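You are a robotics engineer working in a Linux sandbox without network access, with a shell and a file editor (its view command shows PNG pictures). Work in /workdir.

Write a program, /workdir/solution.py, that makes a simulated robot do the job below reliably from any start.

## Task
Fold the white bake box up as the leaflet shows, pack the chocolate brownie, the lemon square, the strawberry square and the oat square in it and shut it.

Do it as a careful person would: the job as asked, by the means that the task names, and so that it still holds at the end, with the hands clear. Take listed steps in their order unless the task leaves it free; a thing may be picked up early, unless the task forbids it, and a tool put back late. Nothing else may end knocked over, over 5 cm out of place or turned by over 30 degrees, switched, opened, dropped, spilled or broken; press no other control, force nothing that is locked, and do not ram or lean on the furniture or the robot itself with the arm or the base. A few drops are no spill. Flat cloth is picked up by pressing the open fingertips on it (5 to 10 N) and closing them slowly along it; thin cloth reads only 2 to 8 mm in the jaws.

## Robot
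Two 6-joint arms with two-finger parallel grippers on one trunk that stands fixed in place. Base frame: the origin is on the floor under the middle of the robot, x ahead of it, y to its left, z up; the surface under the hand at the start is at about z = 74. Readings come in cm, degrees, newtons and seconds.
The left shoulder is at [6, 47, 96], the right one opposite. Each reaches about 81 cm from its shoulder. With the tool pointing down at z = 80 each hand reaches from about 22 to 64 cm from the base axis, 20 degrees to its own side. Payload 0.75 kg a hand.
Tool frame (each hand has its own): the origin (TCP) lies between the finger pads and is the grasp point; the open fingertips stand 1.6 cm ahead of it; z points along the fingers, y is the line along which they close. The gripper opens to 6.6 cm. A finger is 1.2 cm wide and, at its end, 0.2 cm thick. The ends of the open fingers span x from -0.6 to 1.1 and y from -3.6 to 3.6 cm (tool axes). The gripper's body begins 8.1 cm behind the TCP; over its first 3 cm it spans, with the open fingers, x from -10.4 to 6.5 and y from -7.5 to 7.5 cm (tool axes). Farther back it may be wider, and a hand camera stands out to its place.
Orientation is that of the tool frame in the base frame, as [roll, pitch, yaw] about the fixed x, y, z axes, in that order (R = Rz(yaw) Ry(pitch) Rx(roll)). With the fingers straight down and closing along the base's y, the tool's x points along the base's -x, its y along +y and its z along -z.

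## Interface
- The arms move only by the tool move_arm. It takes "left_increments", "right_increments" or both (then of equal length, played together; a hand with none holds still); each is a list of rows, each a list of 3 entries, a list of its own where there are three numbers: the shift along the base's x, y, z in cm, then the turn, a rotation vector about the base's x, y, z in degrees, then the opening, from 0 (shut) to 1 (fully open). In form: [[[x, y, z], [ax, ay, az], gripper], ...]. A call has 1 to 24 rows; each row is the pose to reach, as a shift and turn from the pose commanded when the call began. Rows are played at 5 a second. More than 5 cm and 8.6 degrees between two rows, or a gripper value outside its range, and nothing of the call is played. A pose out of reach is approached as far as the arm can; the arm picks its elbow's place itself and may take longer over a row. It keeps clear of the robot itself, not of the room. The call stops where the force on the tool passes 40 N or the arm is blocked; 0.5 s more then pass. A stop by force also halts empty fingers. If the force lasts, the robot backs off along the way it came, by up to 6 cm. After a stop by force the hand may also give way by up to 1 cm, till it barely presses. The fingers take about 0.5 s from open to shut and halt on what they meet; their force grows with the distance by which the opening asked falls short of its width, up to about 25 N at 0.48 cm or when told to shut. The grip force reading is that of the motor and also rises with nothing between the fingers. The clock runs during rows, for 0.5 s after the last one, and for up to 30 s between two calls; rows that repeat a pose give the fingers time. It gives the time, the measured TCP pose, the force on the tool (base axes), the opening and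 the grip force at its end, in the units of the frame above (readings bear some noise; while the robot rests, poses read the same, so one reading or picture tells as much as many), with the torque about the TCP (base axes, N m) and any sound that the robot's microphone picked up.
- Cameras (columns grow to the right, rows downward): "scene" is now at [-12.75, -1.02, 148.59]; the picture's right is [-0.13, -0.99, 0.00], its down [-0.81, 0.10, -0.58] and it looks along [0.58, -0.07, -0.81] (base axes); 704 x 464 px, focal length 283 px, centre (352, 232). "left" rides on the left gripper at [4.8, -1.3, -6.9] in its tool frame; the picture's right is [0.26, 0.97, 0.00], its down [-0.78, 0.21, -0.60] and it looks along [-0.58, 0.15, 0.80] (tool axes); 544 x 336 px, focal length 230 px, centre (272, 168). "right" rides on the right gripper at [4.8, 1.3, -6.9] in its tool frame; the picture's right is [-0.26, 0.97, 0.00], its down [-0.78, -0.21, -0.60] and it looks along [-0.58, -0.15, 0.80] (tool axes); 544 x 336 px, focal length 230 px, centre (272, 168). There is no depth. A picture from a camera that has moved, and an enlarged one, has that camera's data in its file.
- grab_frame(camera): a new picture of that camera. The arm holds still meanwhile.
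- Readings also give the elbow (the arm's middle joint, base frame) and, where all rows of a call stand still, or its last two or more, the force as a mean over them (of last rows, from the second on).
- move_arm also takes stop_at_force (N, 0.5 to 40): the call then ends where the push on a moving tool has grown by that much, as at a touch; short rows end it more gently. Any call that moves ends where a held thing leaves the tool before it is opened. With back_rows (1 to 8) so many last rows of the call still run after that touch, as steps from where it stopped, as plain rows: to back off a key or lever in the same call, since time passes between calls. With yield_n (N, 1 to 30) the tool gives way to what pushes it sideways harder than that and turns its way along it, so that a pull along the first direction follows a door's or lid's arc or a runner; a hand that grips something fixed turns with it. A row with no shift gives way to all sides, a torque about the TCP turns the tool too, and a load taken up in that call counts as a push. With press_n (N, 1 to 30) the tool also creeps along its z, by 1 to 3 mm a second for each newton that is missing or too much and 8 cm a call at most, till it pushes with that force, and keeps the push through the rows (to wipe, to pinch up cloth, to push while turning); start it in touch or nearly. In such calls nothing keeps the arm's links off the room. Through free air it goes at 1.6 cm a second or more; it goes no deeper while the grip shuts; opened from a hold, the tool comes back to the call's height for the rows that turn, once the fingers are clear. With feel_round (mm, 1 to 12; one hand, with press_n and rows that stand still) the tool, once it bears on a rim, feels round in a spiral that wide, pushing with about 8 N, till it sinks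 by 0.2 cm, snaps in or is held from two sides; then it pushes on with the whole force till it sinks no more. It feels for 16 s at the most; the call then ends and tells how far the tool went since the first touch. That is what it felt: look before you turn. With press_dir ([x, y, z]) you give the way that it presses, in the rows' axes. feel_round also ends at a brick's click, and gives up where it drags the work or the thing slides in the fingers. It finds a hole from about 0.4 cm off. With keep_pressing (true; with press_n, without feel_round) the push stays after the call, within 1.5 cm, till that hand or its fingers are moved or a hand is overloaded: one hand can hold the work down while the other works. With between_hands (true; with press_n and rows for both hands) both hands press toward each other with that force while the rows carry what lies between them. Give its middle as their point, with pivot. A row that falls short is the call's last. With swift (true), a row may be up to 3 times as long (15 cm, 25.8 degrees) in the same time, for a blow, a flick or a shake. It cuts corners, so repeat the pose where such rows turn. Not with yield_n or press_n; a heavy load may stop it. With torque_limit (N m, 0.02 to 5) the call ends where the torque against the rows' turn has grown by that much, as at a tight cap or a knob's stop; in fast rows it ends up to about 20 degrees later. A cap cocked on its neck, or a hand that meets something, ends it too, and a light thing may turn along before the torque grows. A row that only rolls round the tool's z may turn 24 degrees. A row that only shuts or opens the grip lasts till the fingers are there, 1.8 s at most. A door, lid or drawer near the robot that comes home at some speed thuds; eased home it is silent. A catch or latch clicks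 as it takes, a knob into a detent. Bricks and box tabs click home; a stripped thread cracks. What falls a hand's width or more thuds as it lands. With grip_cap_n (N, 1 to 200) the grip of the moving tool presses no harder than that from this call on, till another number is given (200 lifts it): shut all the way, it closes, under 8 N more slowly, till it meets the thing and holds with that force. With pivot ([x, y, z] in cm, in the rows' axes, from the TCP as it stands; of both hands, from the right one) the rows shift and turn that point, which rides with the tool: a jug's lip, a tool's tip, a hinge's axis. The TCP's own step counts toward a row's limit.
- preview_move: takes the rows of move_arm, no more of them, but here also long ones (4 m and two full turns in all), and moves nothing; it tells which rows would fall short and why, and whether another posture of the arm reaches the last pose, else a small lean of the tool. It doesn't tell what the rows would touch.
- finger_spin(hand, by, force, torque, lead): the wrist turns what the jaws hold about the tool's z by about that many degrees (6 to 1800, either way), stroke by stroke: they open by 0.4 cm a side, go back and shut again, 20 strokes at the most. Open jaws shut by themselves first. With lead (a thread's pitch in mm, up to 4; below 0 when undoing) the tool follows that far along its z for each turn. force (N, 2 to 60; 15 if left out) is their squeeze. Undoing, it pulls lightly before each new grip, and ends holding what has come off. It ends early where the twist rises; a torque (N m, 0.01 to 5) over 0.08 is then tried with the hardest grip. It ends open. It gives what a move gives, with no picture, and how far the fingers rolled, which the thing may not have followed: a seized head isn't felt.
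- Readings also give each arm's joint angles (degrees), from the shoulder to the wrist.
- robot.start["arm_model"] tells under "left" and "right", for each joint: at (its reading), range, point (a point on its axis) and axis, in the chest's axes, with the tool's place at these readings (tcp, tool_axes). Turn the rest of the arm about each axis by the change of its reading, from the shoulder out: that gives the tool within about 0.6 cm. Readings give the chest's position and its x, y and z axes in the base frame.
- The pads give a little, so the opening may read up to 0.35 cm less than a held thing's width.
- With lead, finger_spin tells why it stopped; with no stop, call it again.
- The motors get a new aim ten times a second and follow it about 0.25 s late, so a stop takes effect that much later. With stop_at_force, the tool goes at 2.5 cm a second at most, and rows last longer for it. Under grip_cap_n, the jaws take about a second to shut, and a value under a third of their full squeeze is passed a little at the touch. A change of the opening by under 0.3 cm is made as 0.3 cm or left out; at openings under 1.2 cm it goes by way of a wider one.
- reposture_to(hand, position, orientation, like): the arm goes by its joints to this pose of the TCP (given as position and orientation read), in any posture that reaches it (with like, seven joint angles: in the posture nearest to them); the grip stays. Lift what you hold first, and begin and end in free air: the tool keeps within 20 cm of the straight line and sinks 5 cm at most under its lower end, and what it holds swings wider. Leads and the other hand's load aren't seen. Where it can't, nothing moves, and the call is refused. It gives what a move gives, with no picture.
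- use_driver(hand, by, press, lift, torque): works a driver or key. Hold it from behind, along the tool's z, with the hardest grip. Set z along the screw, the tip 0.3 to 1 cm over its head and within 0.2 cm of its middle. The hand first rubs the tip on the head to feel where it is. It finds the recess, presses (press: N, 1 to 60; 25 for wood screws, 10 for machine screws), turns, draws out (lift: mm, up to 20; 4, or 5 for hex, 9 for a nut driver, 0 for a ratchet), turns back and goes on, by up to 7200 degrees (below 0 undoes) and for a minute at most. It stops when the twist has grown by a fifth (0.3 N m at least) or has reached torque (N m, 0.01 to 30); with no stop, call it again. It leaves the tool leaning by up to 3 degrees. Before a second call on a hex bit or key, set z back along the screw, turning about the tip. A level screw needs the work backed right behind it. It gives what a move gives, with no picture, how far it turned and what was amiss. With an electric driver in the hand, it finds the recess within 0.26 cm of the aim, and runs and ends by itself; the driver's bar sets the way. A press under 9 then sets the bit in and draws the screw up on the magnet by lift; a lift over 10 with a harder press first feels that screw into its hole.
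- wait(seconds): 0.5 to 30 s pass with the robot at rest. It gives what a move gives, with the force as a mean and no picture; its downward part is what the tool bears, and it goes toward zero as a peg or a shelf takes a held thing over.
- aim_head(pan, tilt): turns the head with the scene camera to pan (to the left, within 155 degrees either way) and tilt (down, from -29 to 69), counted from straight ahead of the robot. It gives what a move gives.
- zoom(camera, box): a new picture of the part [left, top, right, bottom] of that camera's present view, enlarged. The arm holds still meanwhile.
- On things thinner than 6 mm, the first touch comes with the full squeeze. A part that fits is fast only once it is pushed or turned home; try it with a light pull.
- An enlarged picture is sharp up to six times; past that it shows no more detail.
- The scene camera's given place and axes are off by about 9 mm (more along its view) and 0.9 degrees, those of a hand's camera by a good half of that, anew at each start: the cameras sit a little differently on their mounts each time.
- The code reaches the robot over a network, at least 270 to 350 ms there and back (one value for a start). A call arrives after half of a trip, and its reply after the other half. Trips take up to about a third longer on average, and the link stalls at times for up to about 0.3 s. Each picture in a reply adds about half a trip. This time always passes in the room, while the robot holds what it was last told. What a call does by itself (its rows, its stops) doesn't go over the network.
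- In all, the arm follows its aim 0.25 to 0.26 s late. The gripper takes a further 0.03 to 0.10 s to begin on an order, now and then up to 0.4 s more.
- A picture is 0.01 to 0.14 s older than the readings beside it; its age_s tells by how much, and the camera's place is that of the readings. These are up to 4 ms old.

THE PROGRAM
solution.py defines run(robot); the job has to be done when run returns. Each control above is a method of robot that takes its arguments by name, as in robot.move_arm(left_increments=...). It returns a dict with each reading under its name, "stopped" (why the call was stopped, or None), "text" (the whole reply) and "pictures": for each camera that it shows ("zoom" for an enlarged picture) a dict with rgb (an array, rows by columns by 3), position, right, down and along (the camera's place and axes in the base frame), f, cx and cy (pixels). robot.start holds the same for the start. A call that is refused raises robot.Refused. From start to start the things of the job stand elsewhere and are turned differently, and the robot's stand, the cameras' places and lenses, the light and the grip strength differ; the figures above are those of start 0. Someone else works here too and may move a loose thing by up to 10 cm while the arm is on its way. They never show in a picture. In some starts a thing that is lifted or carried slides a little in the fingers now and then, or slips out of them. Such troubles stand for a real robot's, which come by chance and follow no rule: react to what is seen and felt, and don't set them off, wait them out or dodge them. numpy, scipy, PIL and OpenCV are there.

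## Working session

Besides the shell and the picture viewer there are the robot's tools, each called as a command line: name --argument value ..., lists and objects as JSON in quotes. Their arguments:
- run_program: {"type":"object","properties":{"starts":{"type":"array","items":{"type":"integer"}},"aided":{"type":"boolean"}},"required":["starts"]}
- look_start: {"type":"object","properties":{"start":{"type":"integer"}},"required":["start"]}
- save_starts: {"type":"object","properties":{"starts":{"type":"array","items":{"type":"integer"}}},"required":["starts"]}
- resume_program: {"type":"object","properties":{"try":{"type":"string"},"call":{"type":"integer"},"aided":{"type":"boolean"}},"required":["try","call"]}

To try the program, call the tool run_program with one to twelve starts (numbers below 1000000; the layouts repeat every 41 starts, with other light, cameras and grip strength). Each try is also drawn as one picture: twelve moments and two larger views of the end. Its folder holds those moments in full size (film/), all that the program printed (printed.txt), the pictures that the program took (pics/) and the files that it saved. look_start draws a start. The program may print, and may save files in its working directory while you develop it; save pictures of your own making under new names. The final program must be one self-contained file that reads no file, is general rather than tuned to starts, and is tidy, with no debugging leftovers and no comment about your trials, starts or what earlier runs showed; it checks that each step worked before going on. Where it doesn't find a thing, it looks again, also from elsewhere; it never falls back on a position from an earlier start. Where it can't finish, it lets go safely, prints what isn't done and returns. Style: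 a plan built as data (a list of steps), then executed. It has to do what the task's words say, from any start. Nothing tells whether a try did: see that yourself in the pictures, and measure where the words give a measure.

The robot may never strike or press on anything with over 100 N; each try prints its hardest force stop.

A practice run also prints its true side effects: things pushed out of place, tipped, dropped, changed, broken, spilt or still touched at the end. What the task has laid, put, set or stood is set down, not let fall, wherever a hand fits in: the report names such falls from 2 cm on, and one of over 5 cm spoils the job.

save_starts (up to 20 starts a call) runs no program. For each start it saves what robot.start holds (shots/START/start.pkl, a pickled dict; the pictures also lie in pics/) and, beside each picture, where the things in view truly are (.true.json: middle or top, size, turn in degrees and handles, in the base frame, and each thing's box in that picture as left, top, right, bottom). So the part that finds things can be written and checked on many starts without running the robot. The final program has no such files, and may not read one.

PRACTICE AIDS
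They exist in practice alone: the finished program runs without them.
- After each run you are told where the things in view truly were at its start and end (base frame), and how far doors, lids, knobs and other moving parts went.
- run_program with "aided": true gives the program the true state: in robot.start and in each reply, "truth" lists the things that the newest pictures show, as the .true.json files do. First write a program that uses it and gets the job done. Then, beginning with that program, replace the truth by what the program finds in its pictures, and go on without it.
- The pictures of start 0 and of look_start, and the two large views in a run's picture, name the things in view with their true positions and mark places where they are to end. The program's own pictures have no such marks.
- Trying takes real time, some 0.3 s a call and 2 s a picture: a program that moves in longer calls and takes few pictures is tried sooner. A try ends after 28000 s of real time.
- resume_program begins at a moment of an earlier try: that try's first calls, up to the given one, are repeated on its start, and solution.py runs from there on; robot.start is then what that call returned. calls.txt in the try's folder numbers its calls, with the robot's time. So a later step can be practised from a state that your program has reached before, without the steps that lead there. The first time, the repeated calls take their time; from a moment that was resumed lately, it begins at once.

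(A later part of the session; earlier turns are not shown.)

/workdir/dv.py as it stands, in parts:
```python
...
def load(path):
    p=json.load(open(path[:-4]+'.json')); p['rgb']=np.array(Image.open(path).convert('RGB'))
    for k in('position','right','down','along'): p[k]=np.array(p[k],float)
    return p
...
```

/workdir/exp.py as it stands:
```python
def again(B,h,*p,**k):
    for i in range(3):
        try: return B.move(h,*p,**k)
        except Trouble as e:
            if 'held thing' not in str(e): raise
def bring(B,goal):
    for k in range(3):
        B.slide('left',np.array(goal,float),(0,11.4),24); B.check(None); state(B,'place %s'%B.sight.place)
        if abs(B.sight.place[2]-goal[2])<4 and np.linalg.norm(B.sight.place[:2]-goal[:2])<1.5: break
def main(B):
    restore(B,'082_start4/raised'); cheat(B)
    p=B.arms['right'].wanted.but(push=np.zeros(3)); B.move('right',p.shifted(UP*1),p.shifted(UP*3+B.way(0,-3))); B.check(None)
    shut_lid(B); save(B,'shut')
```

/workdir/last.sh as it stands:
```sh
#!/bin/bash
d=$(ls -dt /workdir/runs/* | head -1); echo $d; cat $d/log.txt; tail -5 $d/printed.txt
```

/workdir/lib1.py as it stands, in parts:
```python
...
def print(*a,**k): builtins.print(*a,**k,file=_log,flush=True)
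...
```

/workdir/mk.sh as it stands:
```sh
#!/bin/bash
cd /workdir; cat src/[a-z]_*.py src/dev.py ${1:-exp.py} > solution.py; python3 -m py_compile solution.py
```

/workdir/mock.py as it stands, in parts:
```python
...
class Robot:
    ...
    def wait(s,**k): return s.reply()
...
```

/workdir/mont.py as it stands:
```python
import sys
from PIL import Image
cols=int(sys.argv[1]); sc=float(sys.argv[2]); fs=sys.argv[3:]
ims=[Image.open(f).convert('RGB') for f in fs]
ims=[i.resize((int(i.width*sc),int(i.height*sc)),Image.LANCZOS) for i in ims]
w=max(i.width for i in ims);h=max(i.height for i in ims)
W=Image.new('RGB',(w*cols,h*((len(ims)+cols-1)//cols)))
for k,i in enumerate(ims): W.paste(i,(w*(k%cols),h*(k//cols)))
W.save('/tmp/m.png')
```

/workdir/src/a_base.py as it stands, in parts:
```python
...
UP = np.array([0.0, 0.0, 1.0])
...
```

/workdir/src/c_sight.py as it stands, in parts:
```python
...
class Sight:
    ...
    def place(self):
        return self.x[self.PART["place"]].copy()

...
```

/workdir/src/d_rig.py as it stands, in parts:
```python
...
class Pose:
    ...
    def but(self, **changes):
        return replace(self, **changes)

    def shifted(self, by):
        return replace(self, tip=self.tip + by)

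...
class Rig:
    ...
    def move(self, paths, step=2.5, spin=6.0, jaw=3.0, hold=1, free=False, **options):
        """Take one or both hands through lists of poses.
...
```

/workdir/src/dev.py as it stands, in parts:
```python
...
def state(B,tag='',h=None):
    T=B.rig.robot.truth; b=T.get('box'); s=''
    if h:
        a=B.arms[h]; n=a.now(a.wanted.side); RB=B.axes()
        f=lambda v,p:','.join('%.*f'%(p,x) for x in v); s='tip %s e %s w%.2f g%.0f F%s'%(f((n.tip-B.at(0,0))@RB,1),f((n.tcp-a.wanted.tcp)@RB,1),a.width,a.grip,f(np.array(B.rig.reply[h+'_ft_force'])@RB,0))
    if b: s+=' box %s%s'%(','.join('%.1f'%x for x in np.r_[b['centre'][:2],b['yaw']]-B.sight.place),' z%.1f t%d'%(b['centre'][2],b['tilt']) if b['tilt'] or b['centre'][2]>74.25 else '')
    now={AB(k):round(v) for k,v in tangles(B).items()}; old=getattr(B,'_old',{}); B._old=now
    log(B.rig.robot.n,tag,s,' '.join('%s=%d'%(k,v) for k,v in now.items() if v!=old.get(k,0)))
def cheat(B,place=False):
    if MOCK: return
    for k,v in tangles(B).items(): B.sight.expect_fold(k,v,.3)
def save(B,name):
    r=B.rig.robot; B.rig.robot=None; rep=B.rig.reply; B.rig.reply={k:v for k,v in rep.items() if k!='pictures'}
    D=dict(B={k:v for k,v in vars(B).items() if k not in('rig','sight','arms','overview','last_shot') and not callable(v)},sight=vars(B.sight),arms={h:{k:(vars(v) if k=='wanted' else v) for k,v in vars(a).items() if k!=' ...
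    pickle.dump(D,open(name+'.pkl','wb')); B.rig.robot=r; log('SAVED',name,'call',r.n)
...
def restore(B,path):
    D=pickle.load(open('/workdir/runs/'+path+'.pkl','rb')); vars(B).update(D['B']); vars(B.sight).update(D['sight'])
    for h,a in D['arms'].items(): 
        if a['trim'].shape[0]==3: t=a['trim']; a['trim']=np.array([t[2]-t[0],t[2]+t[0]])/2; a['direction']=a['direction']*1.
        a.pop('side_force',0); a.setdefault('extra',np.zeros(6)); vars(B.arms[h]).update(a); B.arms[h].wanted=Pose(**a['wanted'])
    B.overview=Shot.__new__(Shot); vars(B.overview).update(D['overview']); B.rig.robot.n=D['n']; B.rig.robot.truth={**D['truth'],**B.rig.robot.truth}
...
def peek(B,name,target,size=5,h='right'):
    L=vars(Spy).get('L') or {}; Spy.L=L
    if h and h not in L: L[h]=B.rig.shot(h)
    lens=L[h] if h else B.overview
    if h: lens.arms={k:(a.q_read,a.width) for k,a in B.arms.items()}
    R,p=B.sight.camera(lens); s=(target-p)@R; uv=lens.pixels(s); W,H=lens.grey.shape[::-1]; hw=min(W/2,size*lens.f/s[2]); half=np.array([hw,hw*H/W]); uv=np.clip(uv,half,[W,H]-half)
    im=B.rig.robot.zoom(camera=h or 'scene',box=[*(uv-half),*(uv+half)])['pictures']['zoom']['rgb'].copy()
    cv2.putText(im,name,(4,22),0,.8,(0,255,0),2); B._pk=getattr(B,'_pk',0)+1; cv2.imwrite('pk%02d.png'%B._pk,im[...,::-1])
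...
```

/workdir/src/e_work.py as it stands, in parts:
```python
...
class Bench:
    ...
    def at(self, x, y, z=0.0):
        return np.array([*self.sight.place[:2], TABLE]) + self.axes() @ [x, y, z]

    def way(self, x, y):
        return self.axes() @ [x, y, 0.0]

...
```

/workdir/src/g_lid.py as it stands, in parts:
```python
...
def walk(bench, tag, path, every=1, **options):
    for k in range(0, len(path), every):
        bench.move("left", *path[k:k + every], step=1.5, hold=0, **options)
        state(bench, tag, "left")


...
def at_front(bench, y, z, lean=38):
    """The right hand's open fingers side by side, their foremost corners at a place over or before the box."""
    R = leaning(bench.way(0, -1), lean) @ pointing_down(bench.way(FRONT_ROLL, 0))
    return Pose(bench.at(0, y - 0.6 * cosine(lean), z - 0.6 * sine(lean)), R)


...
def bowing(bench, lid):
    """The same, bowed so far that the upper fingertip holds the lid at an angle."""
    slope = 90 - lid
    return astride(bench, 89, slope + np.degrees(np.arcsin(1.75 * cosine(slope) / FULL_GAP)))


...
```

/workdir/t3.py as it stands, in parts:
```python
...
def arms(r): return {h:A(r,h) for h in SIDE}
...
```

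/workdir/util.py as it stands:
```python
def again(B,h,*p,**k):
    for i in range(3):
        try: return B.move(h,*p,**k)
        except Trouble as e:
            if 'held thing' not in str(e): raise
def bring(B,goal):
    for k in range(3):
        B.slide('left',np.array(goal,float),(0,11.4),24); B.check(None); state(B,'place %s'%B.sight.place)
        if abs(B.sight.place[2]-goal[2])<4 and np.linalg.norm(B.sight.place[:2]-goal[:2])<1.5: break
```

View /tmp/m.png

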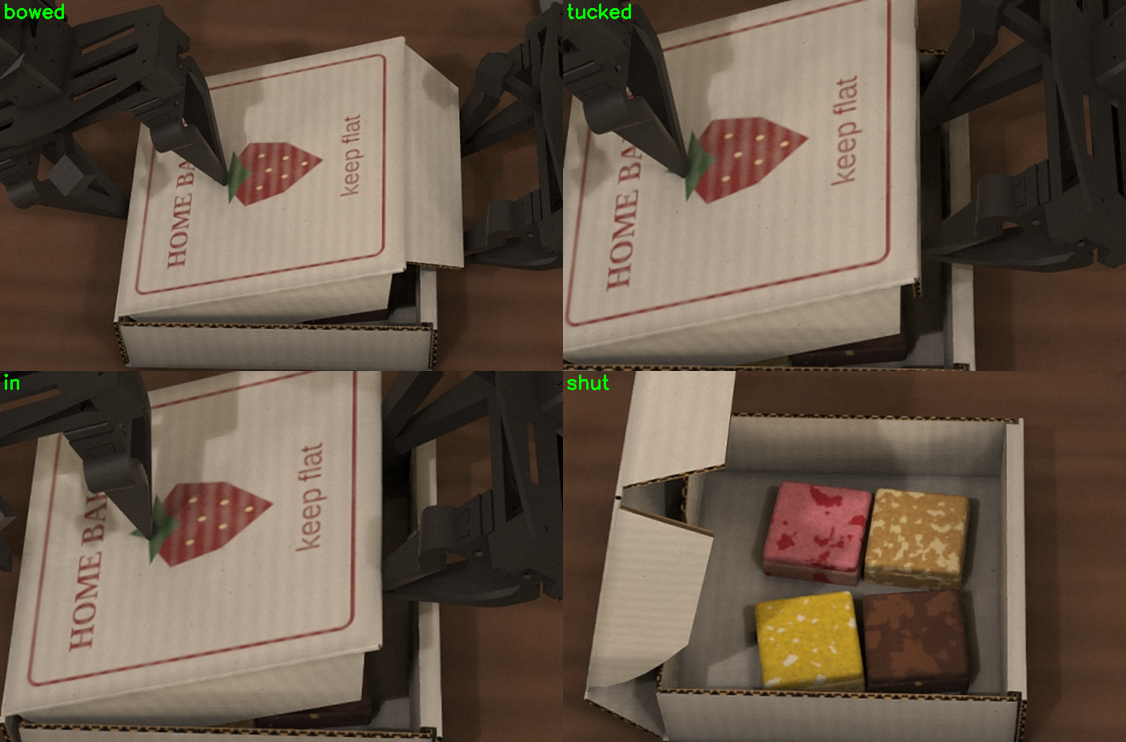

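```bash
cd /workdir; ls runs/084_start4/film | tail -5; ls runs/084_start4/pics | tail -4; python3 - <<'E'
from PIL import Image
im=Image.open('/workdir/runs/084_start4/film.png'); print(im.size); im.crop((0,600,1280,1000)).save('/tmp/m.png')
import pickle
D=pickle.load(open('/workdir/runs/084_start4/keep/'+sorted(__import__('os').listdir('/workdir/runs/084_start4/keep'))[-1],'rb'))
for k,t in D['truth'].items(): print(k,t.get('now'),t['centre'])
E
```

```text
07_1773s.png
08_1805s.png
09_1805s.png
10_1806s.png
11_1806s.png
879_scene.json
879_scene.png
880_zoom.json
880_zoom.png
(1280, 1000)
box None [34.7, 4.8, 74.1]
chocolate brownie None [31.6, 1.4, 75.3]Traceback (most recent call last):
  File "<stdin>", line 5, in <module>
KeyError: 'centre'
```

View /tmp/m.png

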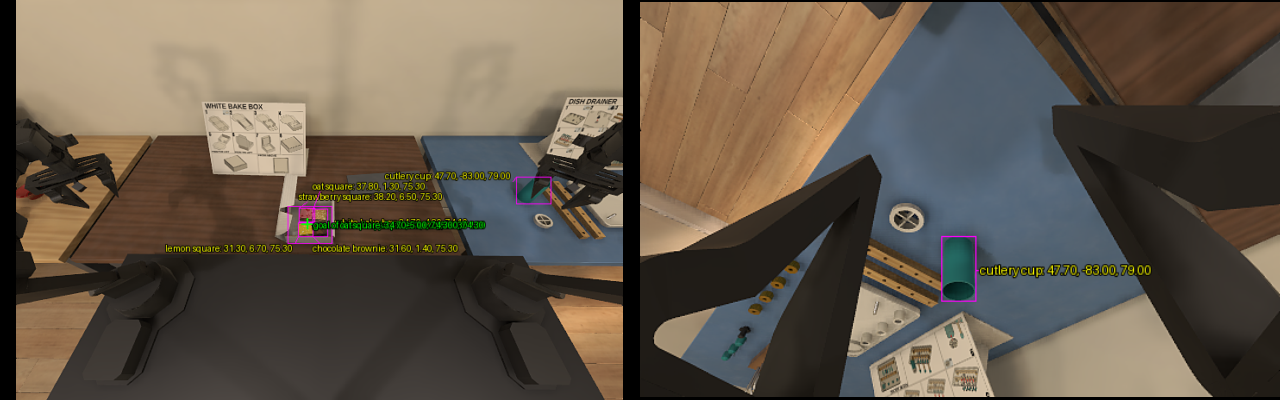

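```bash
cd /workdir; cat > main.py <<'E'
def main(B):
    restore(B,'084_start4/bowed'); cheat(B)
    L=B.arms['left']; keepplace=B.sight.place.copy()
    dy=-0.35
    walk(B,'bow',[bowing(B,74)],spin=4)
    for y,z,f in ((-9.5,7.6,0),(-8.2,6.9,0),(-7.15,6.2,0),(-7.15,5.9,4)):
        B.move('right',at_front(B,y+dy,z).but(push=-f*UP),step=.8); state(B,'tuck','right')
    peek(B,'tucked',B.at(0,-5,6),10,None)
    walk(B,'bow',[bowing(B,78),bowing(B,82)],spin=2)
    peek(B,'in',B.at(0,-5,6),10,None)
    B.move('right',at_front(B,-7.8+dy,6.3),at_front(B,-11,6.6),step=1); state(B,'off','right')
    save(B,'in')
    walk(B,'bow',[bowing(B,87),bowing(B,91),bowing(B,95)],spin=2)
    peek(B,'down',B.at(0,0,5),14,None)
    save(B,'down')
    p=L.wanted.but(push=np.zeros(3))
    B.move('left',p.shifted(B.way(0,.6)+UP*.6),p.shifted(B.way(0,2)+UP*3),step=.5); state(B,'left off','left')
    peek(B,'free',B.at(0,0,5),14,None)
    for _ in range(2):
        B.rig.robot.wait(seconds=30); B.check('right'); B.check('left'); state(B,'later')
    peek(B,'later',B.at(0,0,5),14,None); peek(B,'later',B.at(0,-8,5),9,'right')
    save(B,'shut')
E
cat util.py main.py > exp.py; ./mk.sh; python3 mock.py 4 2>&1 | tail -1
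```

```text
mock ok; limit rows 0 [] []
```

resume_program --try "084_start4" --call 772 --aided true

```text
start 4: the program ran to its end; ended at 1797 s after 25 calls; force stops 0; side effects: bake box lid is still touched; picture: runs/085_start4/film.png
truly, at the start (base frame, cm): white bake box middle [34.0, 7.1, 74.1], turned -34.0 degrees; chocolate brownie middle [54.0, -15.1, 76.2], turned -172.0 degrees; white bake box inside top [34.1, 7.2, 74.3], turned -34.0 degrees; lemon square middle [55.6, -23.2, 76.2], turned -179.0 degrees; strawberry square middle [55.6, -31.4, 76.2], turned -173.0 degrees; oat square middle [57.1, -39.5, 76.2], turned -177.0 degrees; slate board middle [55.6, -27.3, 74.6], turned -175.0 degrees; white bake box front wall middle [27.7, -2.1, 74.1], turned to -0.0 degrees (shut 90.0, open 0.0); white bake box wall top middle [26.1, -4.4, 74.1], turned to -0.0 degrees (shut 90.0, open 0.0); white bake box left side middle [25.3, 13.1, 74.1], turned to 0.0 degrees (shut 90.0, open 0.0); white bake box right front ear middle [36.4, -8.2, 74.1], turned to -0.0 degrees (shut 90.0, open 0.0); white bake box inner wall middle [24.6, -6.7, 74.1], turned to 0.0 degrees (shut 90.0, open 0.0); white bake box right side middle [42.8, 1.1, 74.1], turned to 0.0 degrees (shut 90.0, open 0.0); white bake box back wall middle [40.3, 16.2, 74.1], turned to -0.0 degrees (shut 90.0, open 0.0); white bake box left back ear middle [31.6, 22.2, 74.1], turned to 0.0 degrees (shut 90.0, open 0.0); white bake box right back ear middle [49.0, 10.2, 74.1], turned to 0.0 degrees (shut 90.0, open 0.0)
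truly, at the end (base frame, cm): white bake box middle [34.3, 4.5, 74.1], turned -1.0 degrees; chocolate brownie middle [31.3, 1.2, 75.3], turned 95.0 degrees; white bake box inside top [34.3, 4.7, 74.3], turned -1.0 degrees; lemon square middle [31.0, 6.5, 75.3], turned -81.0 degrees; oat square middle [37.5, 1.1, 75.3], turned -6.0 degrees; white bake box wall top middle [34.2, -3.8, 79.1], turned to 85.8 degrees (shut 90.0, open 0.0); white bake box lid middle [34.4, 7.5, 84.0], turned to 60.5 degrees (shut 90.0, open 0.0); white bake box front wall middle [34.2, -4.1, 76.6], turned to 89.4 degrees (shut 90.0, open 0.0); white bake box inner wall middle [34.2, -3.4, 76.7], turned to 93.4 degrees (shut 90.0, open 0.0); white bake box back wall middle [34.5, 13.6, 76.6], turned to 81.5 degrees (shut 90.0, open 0.0); white bake box lid flap middle [34.2, -0.9, 88.7], turned to 47.9 degrees (shut 90.0, open 0.0); white bake box left lid wing middle [26.8, 6.2, 82.7], turned to 95.7 degrees (shut 90.0, open 0.0); white bake box right side middle [42.5, 4.4, 76.6], turned to 89.0 degrees (shut 90.0, open 0.0); white bake box left side middle [26.1, 4.7, 76.6], turned to 89.1 degrees (shut 90.0, open 0.0); slate board middle [55.6, -27.3, 74.6], turned -175.0 degrees; box leaflet middle [69.8, 28.5, 87.3], turned -92.0 degrees
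truly, parts that move: white bake box front wall turns from 90 (shut) to 0 (open) degrees: -0 at the start, -0 to 90.5 on the way, 89.4 at the end; white bake box wall top turns from 90 (shut) to 0 (open) degrees: -0 at the start, -0 to 86.2 on the way, 85.8 at the end; white bake box left side turns from 90 (shut) to 0 (open) degrees: 0 at the start, 0 to 89.1 on the way, 89.1 at the end; white bake box right front ear turns from 90 (shut) to 0 (open) degrees: -0 at the start, -0 to -0 on the way, -0 at the end; white bake box inner wall turns from 90 (shut) to 0 (open) degrees: 0 at the start, 0 to 93.4 on the way, 93.4 at the end; white bake box right side turns from 90 (shut) to 0 (open) degrees: 0 at the start, 0 to 89.1 on the way, 89 at the end; white bake box back wall turns from 90 (shut) to 0 (open) degrees: -0 at the start, -0 to 90.5 on the way, 81.5 at the end; white bake box left back ear turns from 90 (shut) to 0 (open) degrees: 0 at the start, 0 to 92.7 on the way, 88.9 at the end
```

```bash
cd /workdir; ./last.sh | cut -c1-150 | sed 's/ w0.00 g2[0-9]//' | head -60; python3 mont.py 3 .6 $(ls -d runs/* | tail -1)/pk*.png
```

```text
/workdir/runs/085_start4
773 bow tip -0.1,8.6,3.9 e -0.1,-0.3,0.2 w6.56 g0 F-0,2,-0 box 0.5,-0.2,0.0 lid=71
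774 tuck tip 0.1,-10.4,7.3 e 0.1,-0.1,0.1 w6.56 g0 F-3,-4,1 box 0.5,-0.2,0.0 bw=88 lf=61
775 tuck tip 0.1,-9.3,6.5 e 0.1,-0.3,-0.0 w6.56 g0 F-3,-5,1 box 0.5,-0.3,0.0 lf=81
776 tuck tip 0.1,-8.0,6.0 e 0.1,-0.1,0.1 w6.56 g0 F-3,-5,2 box 0.5,-0.4,0.0 bw=86 lf=100 lid=73
777 tuck tip 0.2,-7.9,5.8 e 0.2,0.1,0.3 w6.56 g0 F-0,-3,2 box 0.6,-0.5,1.0 bw=85 lbe=89 rbe=89 lid=74
779 bow tip 0.0,8.5,4.3 e 0.0,-0.3,0.6 w6.56 g0 F-5,6,6 box 0.6,-0.5,1.0 bw=88 lf=101 lid=72
780 bow tip 0.1,8.2,4.5 e 0.1,-0.6,0.9 w6.56 g0 F-6,8,11 box 0.7,-0.6,0.0 bw=90 lbe=90 rbe=90 lf=105 lid=70
782 off tip -0.0,-11.4,6.2 e 0.0,0.1,-0.1 w6.56 g0 F3,3,-2 box 0.6,-1.2,0.0 bw=86 lbe=89 rbe=89 lf=60 lid=77 rlw=95
SAVED in call 782
783 bow tip 0.2,8.1,4.6 e 0.1,-0.7,1.0 w6.56 g0 F-5,8,12 box 0.7,-1.2,0.0 bw=87 lf=56
784 bow tip 0.2,7.9,5.0 e 0.2,-0.8,1.4 w6.52 g0 F-8,11,17 box 0.7,-1.2,0.0 bw=90 lbe=90 rbe=90 lf=58 lid=74
785 bow tip 0.4,7.9,5.4 e 0.3,-0.8,1.8 w6.48 g0 F-8,13,20 box 0.8,-1.3,0.0 lf=57
SAVED down call 786
787 left off tip 0.1,10.8,6.8 e 0.1,-0.1,0.2 w6.56 g0 F2,-4,-2 box 0.7,-0.5,0.0 bw=83 lbe=89 rbe=89 lf=48 lid=64
791 later  box 0.5,0.2,0.0 bw=82 lid=62
794 later  box 0.5,0.2,0.0 lid=61
SAVED shut call 797
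```

View /tmp/m.png

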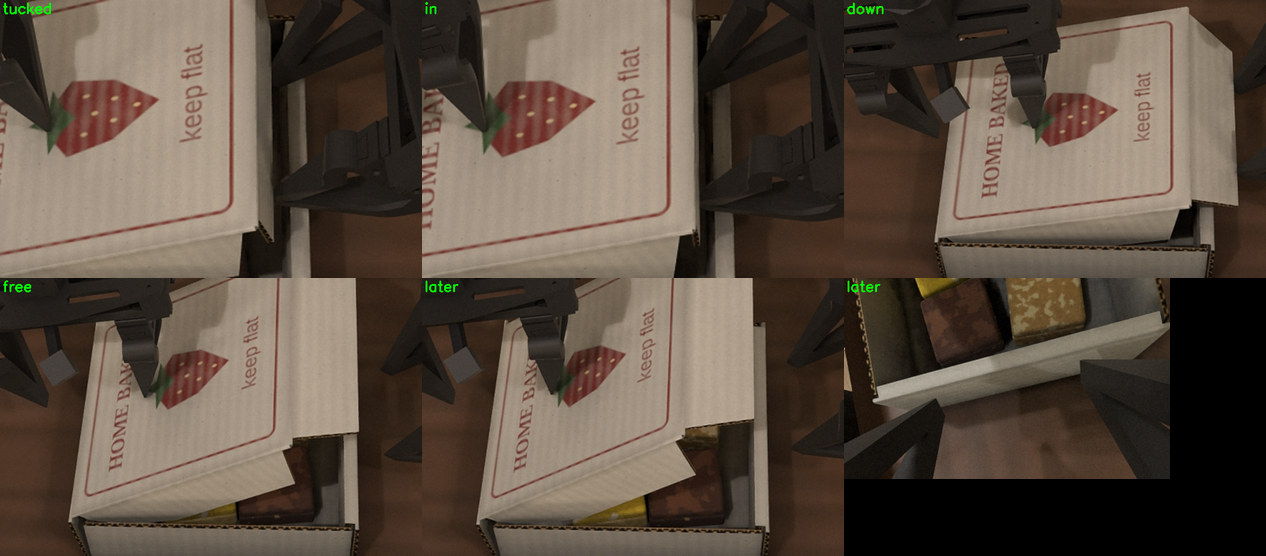

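```bash
cd /workdir; cat > main.py <<'E'
def main(B):
    restore(B,'084_start4/bowed'); cheat(B)
    L=B.arms['left']
    dy=-0.4
    for y,z in ((-11.5,9.4),(-9.3,9.2),(-8.0,8.3),(-6.9,7.9)):
        B.move('right',at_front(B,y+dy,z),step=.8); state(B,'tuck','right')
    peek(B,'tucked',B.at(0,-5,6),10,None)
    for l,y,z in ((76,-6.9,7.0),(80,-7.1,6.4),(83,-7.4,6.4)):
        B.rig.move({'left':[bowing(B,l)],'right':[at_front(B,y+dy,z)]},spin=2,step=.5); state(B,'bow','left'); state(B,'','right')
    peek(B,'in',B.at(0,-5,6),10,None)
    B.move('right',at_front(B,-8.5+dy,6.7),at_front(B,-14,7),step=1); state(B,'off','right')
    save(B,'in')
    walk(B,'bow',[bowing(B,87),bowing(B,91),bowing(B,95)],spin=2)
    peek(B,'down',B.at(0,0,5),14,None)
    save(B,'down')
    p=L.wanted.but(push=np.zeros(3))
    B.move('left',p.shifted(B.way(0,.6)+UP*.6),p.shifted(B.way(0,2)+UP*3),step=.5); state(B,'left off','left')
    peek(B,'free',B.at(0,0,5),14,None)
    for _ in range(2):
        B.rig.robot.wait(seconds=30); B.check('right'); B.check('left'); state(B,'later')
    peek(B,'later',B.at(0,0,5),14,None); peek(B,'later',B.at(0,-8,5),9,'right')
    save(B,'shut')
E
cat util.py main.py > exp.py; ./mk.sh; python3 mock.py 4 2>&1 | tail -1
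```

```text
mock ok; limit rows 0 [] []
```

resume_program --try "084_start4" --call 772 --aided true

```text
start 4: the program ran to its end; ended at 1799 s after 25 calls; force stops 0; side effects: none; picture: runs/086_start4/film.png
truly, at the start (base frame, cm): white bake box middle [34.0, 7.1, 74.1], turned -34.0 degrees; chocolate brownie middle [54.0, -15.1, 76.2], turned -172.0 degrees; white bake box inside top [34.1, 7.2, 74.3], turned -34.0 degrees; lemon square middle [55.6, -23.2, 76.2], turned -179.0 degrees; strawberry square middle [55.6, -31.4, 76.2], turned -173.0 degrees; oat square middle [57.1, -39.5, 76.2], turned -177.0 degrees; slate board middle [55.6, -27.3, 74.6], turned -175.0 degrees; white bake box front wall middle [27.7, -2.1, 74.1], turned to -0.0 degrees (shut 90.0, open 0.0); white bake box wall top middle [26.1, -4.4, 74.1], turned to -0.0 degrees (shut 90.0, open 0.0); white bake box left side middle [25.3, 13.1, 74.1], turned to 0.0 degrees (shut 90.0, open 0.0); white bake box right front ear middle [36.4, -8.2, 74.1], turned to -0.0 degrees (shut 90.0, open 0.0); white bake box inner wall middle [24.6, -6.7, 74.1], turned to 0.0 degrees (shut 90.0, open 0.0); white bake box right side middle [42.8, 1.1, 74.1], turned to 0.0 degrees (shut 90.0, open 0.0); white bake box back wall middle [40.3, 16.2, 74.1], turned to -0.0 degrees (shut 90.0, open 0.0); white bake box left back ear middle [31.6, 22.2, 74.1], turned to 0.0 degrees (shut 90.0, open 0.0); white bake box right back ear middle [49.0, 10.2, 74.1], turned to 0.0 degrees (shut 90.0, open 0.0)
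truly, at the end (base frame, cm): white bake box inside top [34.2, 4.7, 74.3], turned -1.0 degrees; white bake box back wall middle [34.3, 13.3, 76.6], turned to 87.7 degrees (shut 90.0, open 0.0); white bake box wall top middle [34.0, -3.9, 79.1], turned to 85.9 degrees (shut 90.0, open 0.0); white bake box front wall middle [34.0, -4.2, 76.6], turned to 89.4 degrees (shut 90.0, open 0.0); white bake box inner wall middle [34.1, -3.5, 76.7], turned to 93.3 degrees (shut 90.0, open 0.0); white bake box lid flap middle [34.1, -3.0, 77.2], turned to 87.7 degrees (shut 90.0, open 0.0); white bake box lid middle [34.2, 5.2, 79.1], turned to 91.9 degrees (shut 90.0, open 0.0); white bake box left lid wing middle [26.7, 5.0, 77.2], turned to 95.6 degrees (shut 90.0, open 0.0); white bake box right side middle [42.4, 4.4, 76.6], turned to 89.1 degrees (shut 90.0, open 0.0); white bake box left side middle [26.0, 4.6, 76.6], turned to 89.1 degrees (shut 90.0, open 0.0); slate board middle [55.6, -27.3, 74.6], turned -175.0 degrees; box leaflet middle [69.8, 28.5, 87.3], turned -92.0 degrees
truly, parts that move: white bake box front wall turns from 90 (shut) to 0 (open) degrees: -0 at the start, -0 to 89.4 on the way, 89.4 at the end; white bake box wall top turns from 90 (shut) to 0 (open) degrees: -0 at the start, -0 to 85.9 on the way, 85.9 at the end; white bake box left side turns from 90 (shut) to 0 (open) degrees: 0 at the start, 0 to 89.1 on the way, 89.1 at the end; white bake box right front ear turns from 90 (shut) to 0 (open) degrees: -0 at the start, -0 to -0 on the way, -0 at the end; white bake box inner wall turns from 90 (shut) to 0 (open) degrees: 0 at the start, 0 to 93.3 on the way, 93.3 at the end; white bake box right side turns from 90 (shut) to 0 (open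) degrees: 0 at the start, 0 to 89.1 on the way, 89.1 at the end; white bake box back wall turns from 90 (shut) to 0 (open) degrees: -0 at the start, -0 to 89.3 on the way, 87.7 at the end; white bake box left back ear turns from 90 (shut) to 0 (open) degrees: 0 at the start, 0 to 89.7 on the way, 89.4 at the end
```

```bash
cd /workdir; ./last.sh | cut -c1-150 | sed 's/ w0.00 g2[0-9]//' | head -60; python3 mont.py 3 .6 $(ls -d runs/* | tail -1)/pk*.png
```

```text
/workdir/runs/086_start4
773 tuck tip 0.0,-12.3,9.0 e 0.0,0.1,-0.0 w6.56 g0 F3,3,-2 box 0.5,-0.2,0.0 bw=88
774 tuck tip 0.0,-10.2,9.0 e 0.0,0.0,0.2 w6.56 g0 F-2,-3,1 box 0.5,-0.3,0.0 
775 tuck tip 0.1,-9.0,8.1 e 0.1,-0.1,0.1 w6.56 g0 F-3,-4,3 box 0.5,-0.5,0.0 bw=85 lf=82 lid=73
776 tuck tip 0.1,-7.9,7.7 e 0.1,-0.2,0.1 w6.56 g0 F-2,-6,2 box 0.5,-0.5,0.0 lf=104 lid=72
778 bow tip 0.0,8.6,4.1 e 0.0,-0.3,0.4 w6.56 g0 F-1,3,0 box 0.6,-0.5,0.0 lf=107 lid=74
778  tip 0.2,-7.8,6.9 e 0.2,-0.1,0.2 w6.56 g0 F1,-1,1 box 0.6,-0.5,0.0 
779 bow tip 0.1,8.5,4.0 e 0.1,-0.3,0.4 w6.56 g1 F-3,4,2 box 0.6,-0.4,0.0 bw=86 lid=78
779  tip 0.2,-8.0,6.2 e 0.2,-0.0,0.2 w6.56 g0 F1,-1,2 box 0.6,-0.4,0.0 
780 bow tip 0.1,8.5,4.0 e 0.1,-0.3,0.3 w6.56 g0 F-3,5,2 box 0.6,-0.4,0.0 lf=101 lid=82
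780  tip 0.0,-8.4,5.9 e 0.0,-0.1,-0.1 w6.56 g0 F4,1,-3 box 0.6,-0.4,0.0 
782 off tip -0.0,-14.3,6.7 e -0.0,0.1,0.0 w6.56 g0 F3,4,-2 box 0.6,-0.5,0.0 lf=92 rlw=95
SAVED in call 782
783 bow tip 0.1,8.3,4.0 e 0.1,-0.5,0.4 w6.56 g0 F-3,4,3 box 0.6,-0.6,0.0 bw=87 lf=91 lid=85
784 bow tip 0.1,8.3,4.0 e 0.1,-0.5,0.4 w6.56 g0 F-4,4,4 box 0.6,-0.6,0.0 lf=90 lid=88
785 bow tip 0.1,8.2,4.0 e 0.1,-0.6,0.4 w6.56 g0 F-3,5,4 box 0.6,-0.6,0.0 bw=88 lf=88 lid=91
SAVED down call 786
787 left off tip 0.1,10.9,6.7 e 0.0,0.1,0.1 w6.56 g0 F1,-2,-2 box 0.6,-0.6,0.0 lbe=89 lid=92
791 later  box 0.5,0.2,0.0 
794 later  box 0.5,0.2,0.0 
SAVED shut call 797
```

View /tmp/m.png

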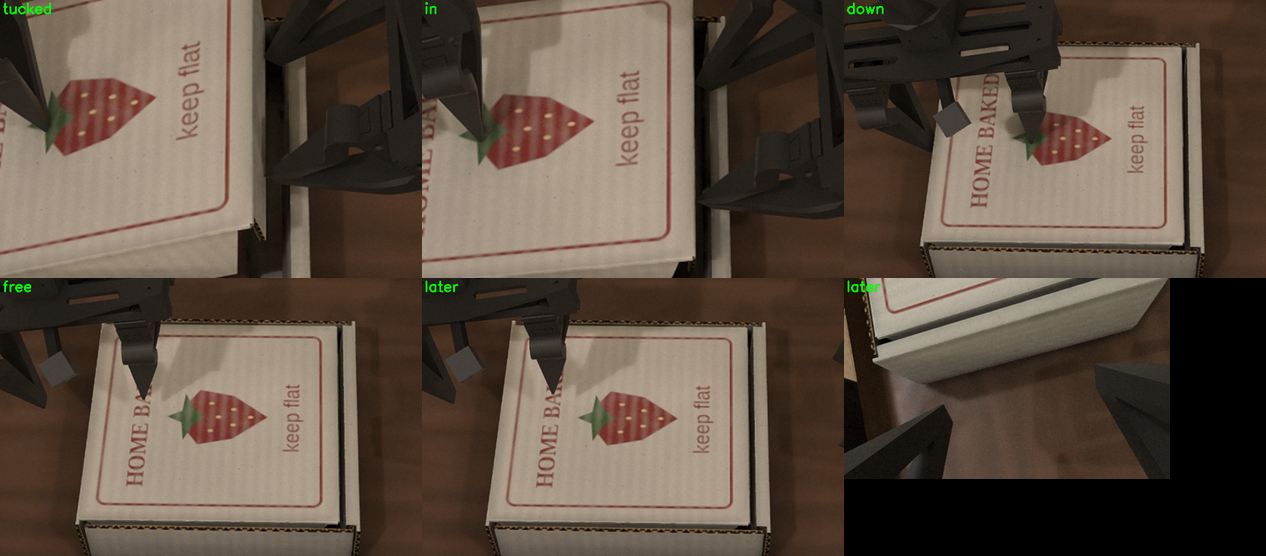

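```bash
cd /workdir; cp main.py old/exp_close.py; cat src/a_base.py src/b_box.py
```

```text
"""Fold the white bake box, pack the four cakes in it and shut it.

Lengths are in cm, forces in N, joint values and rotation vectors in radians,
all other angles in degrees.
"""
import re
from contextlib import suppress
from dataclasses import dataclass, field, replace
from itertools import permutations

import cv2
import numpy as np
from scipy.spatial.transform import Rotation

TABLE = 74.0
UP = np.array([0.0, 0.0, 1.0])


class Trouble(Exception):
    """A step has not worked."""


# --------------------------------------------------------------------------
# Rotations
# --------------------------------------------------------------------------

def unit(v):
    return v / (np.linalg.norm(v, axis=-1, keepdims=True) + 1e-12)


def rotation(vector):
    return Rotation.from_rotvec(vector).as_matrix()


def rotation_vector(R):
    return Rotation.from_matrix(R).as_rotvec()


def turn(axis, degrees):
    return rotation(unit(np.asarray(axis, float)) * np.radians(degrees))


def angle_between(A, B):
    return np.degrees(np.linalg.norm(rotation_vector(A @ B.T)))


def about_y(a):
    c, s = np.cos(a), np.sin(a)
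    return np.array([[c, 0, s], [0, 1, 0], [-s, 0, c]])


def about_z(a):
    c, s = np.cos(a), np.sin(a)
    return np.array([[c, -s, 0], [s, c, 0], [0, 0, 1]])


def heading(degrees):
    return about_z(np.radians(degrees))[:, 0]


def bearing(v):
    return np.degrees(np.arctan2(v[1], v[0]))


def pointing_down(closing):
    """The tool's axes with the fingers straight down and closing along a level direction."""
    return np.column_stack([np.cross(UP, closing), closing, -UP])


def leaning(toward, degrees):
    """The turn that carries the wrist over toward a level direction."""
    return turn(np.cross(UP, toward), degrees)


# --------------------------------------------------------------------------
# The arms
# --------------------------------------------------------------------------

SIDE = {"left": 1, "right": -1}
UPPER_ARM, ELBOW_OFFSET, FOREARM, HAND = 30.585, np.radians(11.23), 30.0, 19.97
JOINT_LOW = np.radians([-175, -104, 2, -175, -105, -175])
JOINT_HIGH = np.radians([175, 70, 178, 175, 126, 175])
FULL_GAP = 6.6


def shoulder(hand):
    return np.array([6.0, 47.0 * SIDE[hand], 96.0])


def chain(hand, q):
    """The TCP, the tool's axes, and each joint's axis and a point on it."""
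    s, root = SIDE[hand], shoulder(hand)
    waist = about_z(-s * q[0])
    elbow = root + waist @ about_y(q[1] + ELBOW_OFFSET)[:, 2] * UPPER_ARM
    forearm = waist @ about_y(q[1] + q[2])
    wrist = elbow + forearm[:, 2] * FOREARM
    rolled = forearm @ about_z(-s * q[3])
    R = rolled @ about_y(q[4]) @ about_z(-s * q[5])
    axes = np.array([-s * UP, waist[:, 1], waist[:, 1], -s * forearm[:, 2], rolled[:, 1], -s * R[:, 2]])
    return wrist + R[:, 2] * HAND, R, axes, np.array([root, root, elbow, wrist, wrist, wrist])


def forward(hand, q):
    return chain(hand, q)[:2]


def inverse(hand, p, R, near=np.array([0, 0, 0, 0, 1.5, 0])):
    """The joint values for a tool pose, with the elbow up and the wrist nearest to a posture."""
    s, d = SIDE[hand], p - R[:, 2] * HAND - shoulder(hand)
    span = np.clip(np.linalg.norm(d), 1.0, UPPER_ARM + FOREARM - 1e-3)
    slope = np.arctan2(np.hypot(d[0], d[1]), d[2])
    q1 = -s * np.arctan2(d[1], d[0])
    q2 = slope - np.arccos((UPPER_ARM ** 2 + span ** 2 - FOREARM ** 2) / (2 * UPPER_ARM * span)) - ELBOW_OFFSET
    q3 = slope + np.arccos((FOREARM ** 2 + span ** 2 - UPPER_ARM ** 2) / (2 * FOREARM * span)) - q2
    M = (about_z(-s * q1) @ about_y(q2 + q3)).T @ R
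    bend, roll, spin = np.arccos(np.clip(M[2, 2], -1, 1)), np.arctan2(M[1, 2], M[0, 2]), np.arctan2(M[2, 1], -M[2, 0])
    wrists = np.array([[-s * roll, bend, -s * spin], [-s * (roll + np.pi), -bend, -s * (spin + np.pi)]])
    change = (wrists - near[3:] + np.pi) % (2 * np.pi) - np.pi
    return np.r_[q1, q2, q3, near[3:] + change[np.argmin(np.abs(change).sum(1))]]


def gravity_torques(hand, q):
    """What the links' weight puts on each joint, in N m."""
    tcp, _, axes, points = chain(hand, q)
    root, elbow, wrist = points[1:4]
    links = [(0.79, root + 0.7 * (elbow - root), 2), (0.32, elbow + 0.35 * (wrist - elbow), 3),
             (0.41, elbow + 0.83 * (wrist - elbow), 4), (0.115, wrist + 0.23 * (tcp - wrist), 5),
             (0.6, wrist + 0.65 * (tcp - wrist), 6)]
    torques = np.zeros(6)
    for mass, middle, joints in links:
        torques[:joints] -= 0.0981 * mass * np.cross(axes, middle - points)[:joints, 2]
    return torques


def fingertip(side, width):
    """A fingertip (side -1 or 1), or the point between them (0), in the tool's frame."""
    return np.array([0.25, side * width / 2, 1.6])


def finger_edges(side):
    """Points along the four edges of a finger (or of both, shut: side 0), from its tip, in the tool's axes."""
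    return np.array([(x * (0.6 + 0.25 * h), y * (0.2 + 0.38 * h) * (y * side >= 0), -h)
                     for h in np.arange(0, 5.5, 0.1) for x in (-1, 1) for y in (-1, 1)])


def hand_spheres(hand, width):
    """Balls (x, y, z, radius) that fill the gripper above its fingers, in the tool's frame."""
    balls = [(0, y, -9.8, 2.5) for y in (-5.4, -2.7, 0, 2.7, 5.4)]
    balls += [(0.2, s * (width / 2 + 1.3), -5.6, 2.4) for s in (-1, 1)]
    balls += [(0, 0, -13, 4), (0, 0, -16.5, 3.6), (0, 0, -20, 3.8), (-7.8, 0, -10.6, 3.2), (-4.2, 0, -12.5, 2.4),
              (5.0, -1.3 * SIDE[hand], -7.4, 1.8)]
    return np.array(balls, float)


def finger_spheres(width):
    return np.array([(0.25, s * (width / 2 + 0.5 * r), z, r) for s in (-1, 1)
                     for z, r in ((1.0, 0.6), (-0.2, 1.0), (-1.7, 1.5), (-3.4, 2.0))])


def arm_spheres(hand, q, width):
    """Balls that fill a whole arm, in the base frame; the fingers' eight come first."""
    tcp, R, _, points = chain(hand, q)
    balls = np.vstack([finger_spheres(width), hand_spheres(hand, width)])
    balls[:, :3] = balls[:, :3] @ R.T + tcp
    links = [np.c_[np.linspace(a, b, 8), np.full(8, r)] for a, b, r in ((*points[2:4], 4.0), (*points[1:3], 5.0))]
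    return np.vstack([balls, *links])


# --------------------------------------------------------------------------
# The box: x runs across it, y from its front to the lid, the origin lies
# under the middle of its floor
# --------------------------------------------------------------------------

CARD = 0.3


@dataclass
class Panel:
    """A part of the flat blank."""
    parent: str     # the panel that it hangs on
    crease: tuple   # the middle of that crease
    out: tuple      # the way from the crease to the panel's far edge
    outline: list
    cut: list       # which sides of the outline are cut edges

    def __post_init__(self):
        self.crease, self.out = np.array([*self.crease, 0.0]), np.array([*self.out, 0.0])
        self.outline = np.array(self.outline, float)
        self.axis = np.cross(self.out, UP)
        self.length = ((self.outline - self.crease[:2]) @ self.out[:2]).max()
        self.hull = cv2.convexHull(np.float32(self.outline))[:, 0].astype(float)

    def beyond(self, points):
        """How far points of the panel's plane lie outside it; less than zero inside."""
        out = unit(np.roll(self.hull, -1, 0) - self.hull)[:, ::-1] * [1, -1]
        return ((points[:, None, :2] - self.hull) * out).sum(2).max(1)


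def blank_panels():
    def whole(half):
        return half + [(-x, y) for x, y in half[::-1]]

    inner = [(7.9, -14.25), (7.65, -18.9), (6.2, -18.9), (6.0, -19.2), (3.0, -19.2), (2.8, -18.9)]
    panels = {
        "floor": Panel(None, (0, 0), (0, 1), whole([(8.15, -8.65), (8.15, 8.65)]), []),
        "front wall": Panel("floor", (0, -8.65), (0, -1), whole([(8.3, -8.65), (8.3, -13.55)]), [0, 2]),
        "wall top": Panel("front wall", (0, -13.55), (0, -1), whole([(7.9, -13.55), (7.9, -14.25)]), []),
        "inner wall": Panel("wall top", (0, -14.25), (0, -1), whole(inner), [0, 1, 3, 5, 7, 9, 10]),
        "back wall": Panel("floor", (0, 8.65), (0, 1), whole([(8.15, 8.65), (8.15, 13.65)]), [0, 2]),
        "lid": Panel("back wall", (0, 13.65), (0, 1), whole([(7.75, 13.65), (7.75, 29.95)]), []),
        "lid flap": Panel("lid", (0, 29.95), (0, 1), whole([(7.25, 29.95), (6.05, 34.05)]), [0, 1, 2]),
    }
    side = [(8.15, -8.4), (13, -8.4), (13, 8.4), (8.15, 8.4)]
    front_ear = [(8.5, -8.4), (8.5, -14.25), (11.9, -14.25), (12.85, -12.2), (12.85, -8.4)]
    back_ear = [(8.5, 8.4), (8.5, 14.1), (11.9, 14.1), (12.85, 12.1), (12.85, 8.4)]
    wing = [(7.75, 14.3), (8.6, 14.4), (9.3, 14.9), (10.3, 15.9), (11.8, 18.8), (11.8, 27.7), (7.75, 29.3)]
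    for name, s in (("left", -1), ("right", 1)):
        flip = np.array([s, 1])
        panels[f"{name} side"] = Panel("floor", (8.15 * s, 0), (s, 0), side * flip, [1])
        panels[f"{name} front ear"] = Panel(f"{name} side", (10.7 * s, -8.4), (0, -1), front_ear * flip, [0, 1, 2, 3])
        panels[f"{name} back ear"] = Panel(f"{name} side", (10.7 * s, 8.4), (0, 1), back_ear * flip, [0, 1, 2, 3])
        panels[f"{name} lid wing"] = Panel("lid", (7.75 * s, 23.2), (s, 0), wing * flip, [2, 3, 4, 5])
    return panels


def cut_edge_points(spacing=0.35):
    """Points along the blank's cut edges and slots: place, outward direction and panel number."""
    points = []
    for number, panel in enumerate(PANELS.values()):
        for k in panel.cut:
            a, b = panel.outline[k], panel.outline[(k + 1) % len(panel.outline)]
            length = np.linalg.norm(b - a)
            out = np.array([b[1] - a[1], a[0] - b[0]]) / length
            out *= np.sign(out @ (a - panel.outline.mean(0)))
            for u in np.linspace(0.2, length - 0.2, max(2, int(length / spacing))):
                points.append((*(a + (b - a) * u / length), 0, *out, 0, number))
    for x in np.arange(3.0, 6.1, spacing):
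        points += [(s * x, y, 0, 0, out, 0, 0) for s in (-1, 1) for y, out in ((-7.7, -1), (-8.15, 1))]
    points = np.array(points)
    return points[:, :3], points[:, 3:6], points[:, 6].astype(int)


def lineage(name):
    return [name] + lineage(PANELS[name].parent) if name else []


PANELS = blank_panels()
NUMBER = {name: k for k, name in enumerate(PANELS)}
CARRIES = np.array([[other in lineage(name) for other in PANELS] for name in PANELS])
EDGE_POINT, EDGE_OUT, EDGE_PANEL = cut_edge_points()


def panel_frames(folds):
    """Each panel's turn and shift from the flat blank's mid-plane into the box's frame."""
    R, t = np.tile(np.eye(3), (len(PANELS), 1, 1)), np.tile(UP * CARD / 2, (len(PANELS), 1))
    bends = rotation(np.array([p.axis for p in PANELS.values()]) * np.radians(folds)[:, None])
    for k, panel in enumerate(PANELS.values()):
        if panel.parent:
            j = NUMBER[panel.parent]
            R[k], t[k] = R[j] @ bends[k], t[j] + R[j] @ (panel.crease - bends[k] @ panel.crease)
    return R, t


def hidden_by_panels(points, owners, eye, frames):
    hidden = np.zeros(len(points), bool)
    for k, (panel, R, t) in enumerate(zip(PANELS.values(), *frames)):
        a, b = (eye - t) @ R, (points - t) @ R
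        crossing = np.flatnonzero((a[2] * b[:, 2] < 0) & (owners != k))
        at = a[:2] + (b[crossing, :2] - a[:2]) * (a[2] / (a[2] - b[crossing, 2]))[:, None]
        hidden[crossing] |= panel.beyond(at) < 0
    return hidden
```

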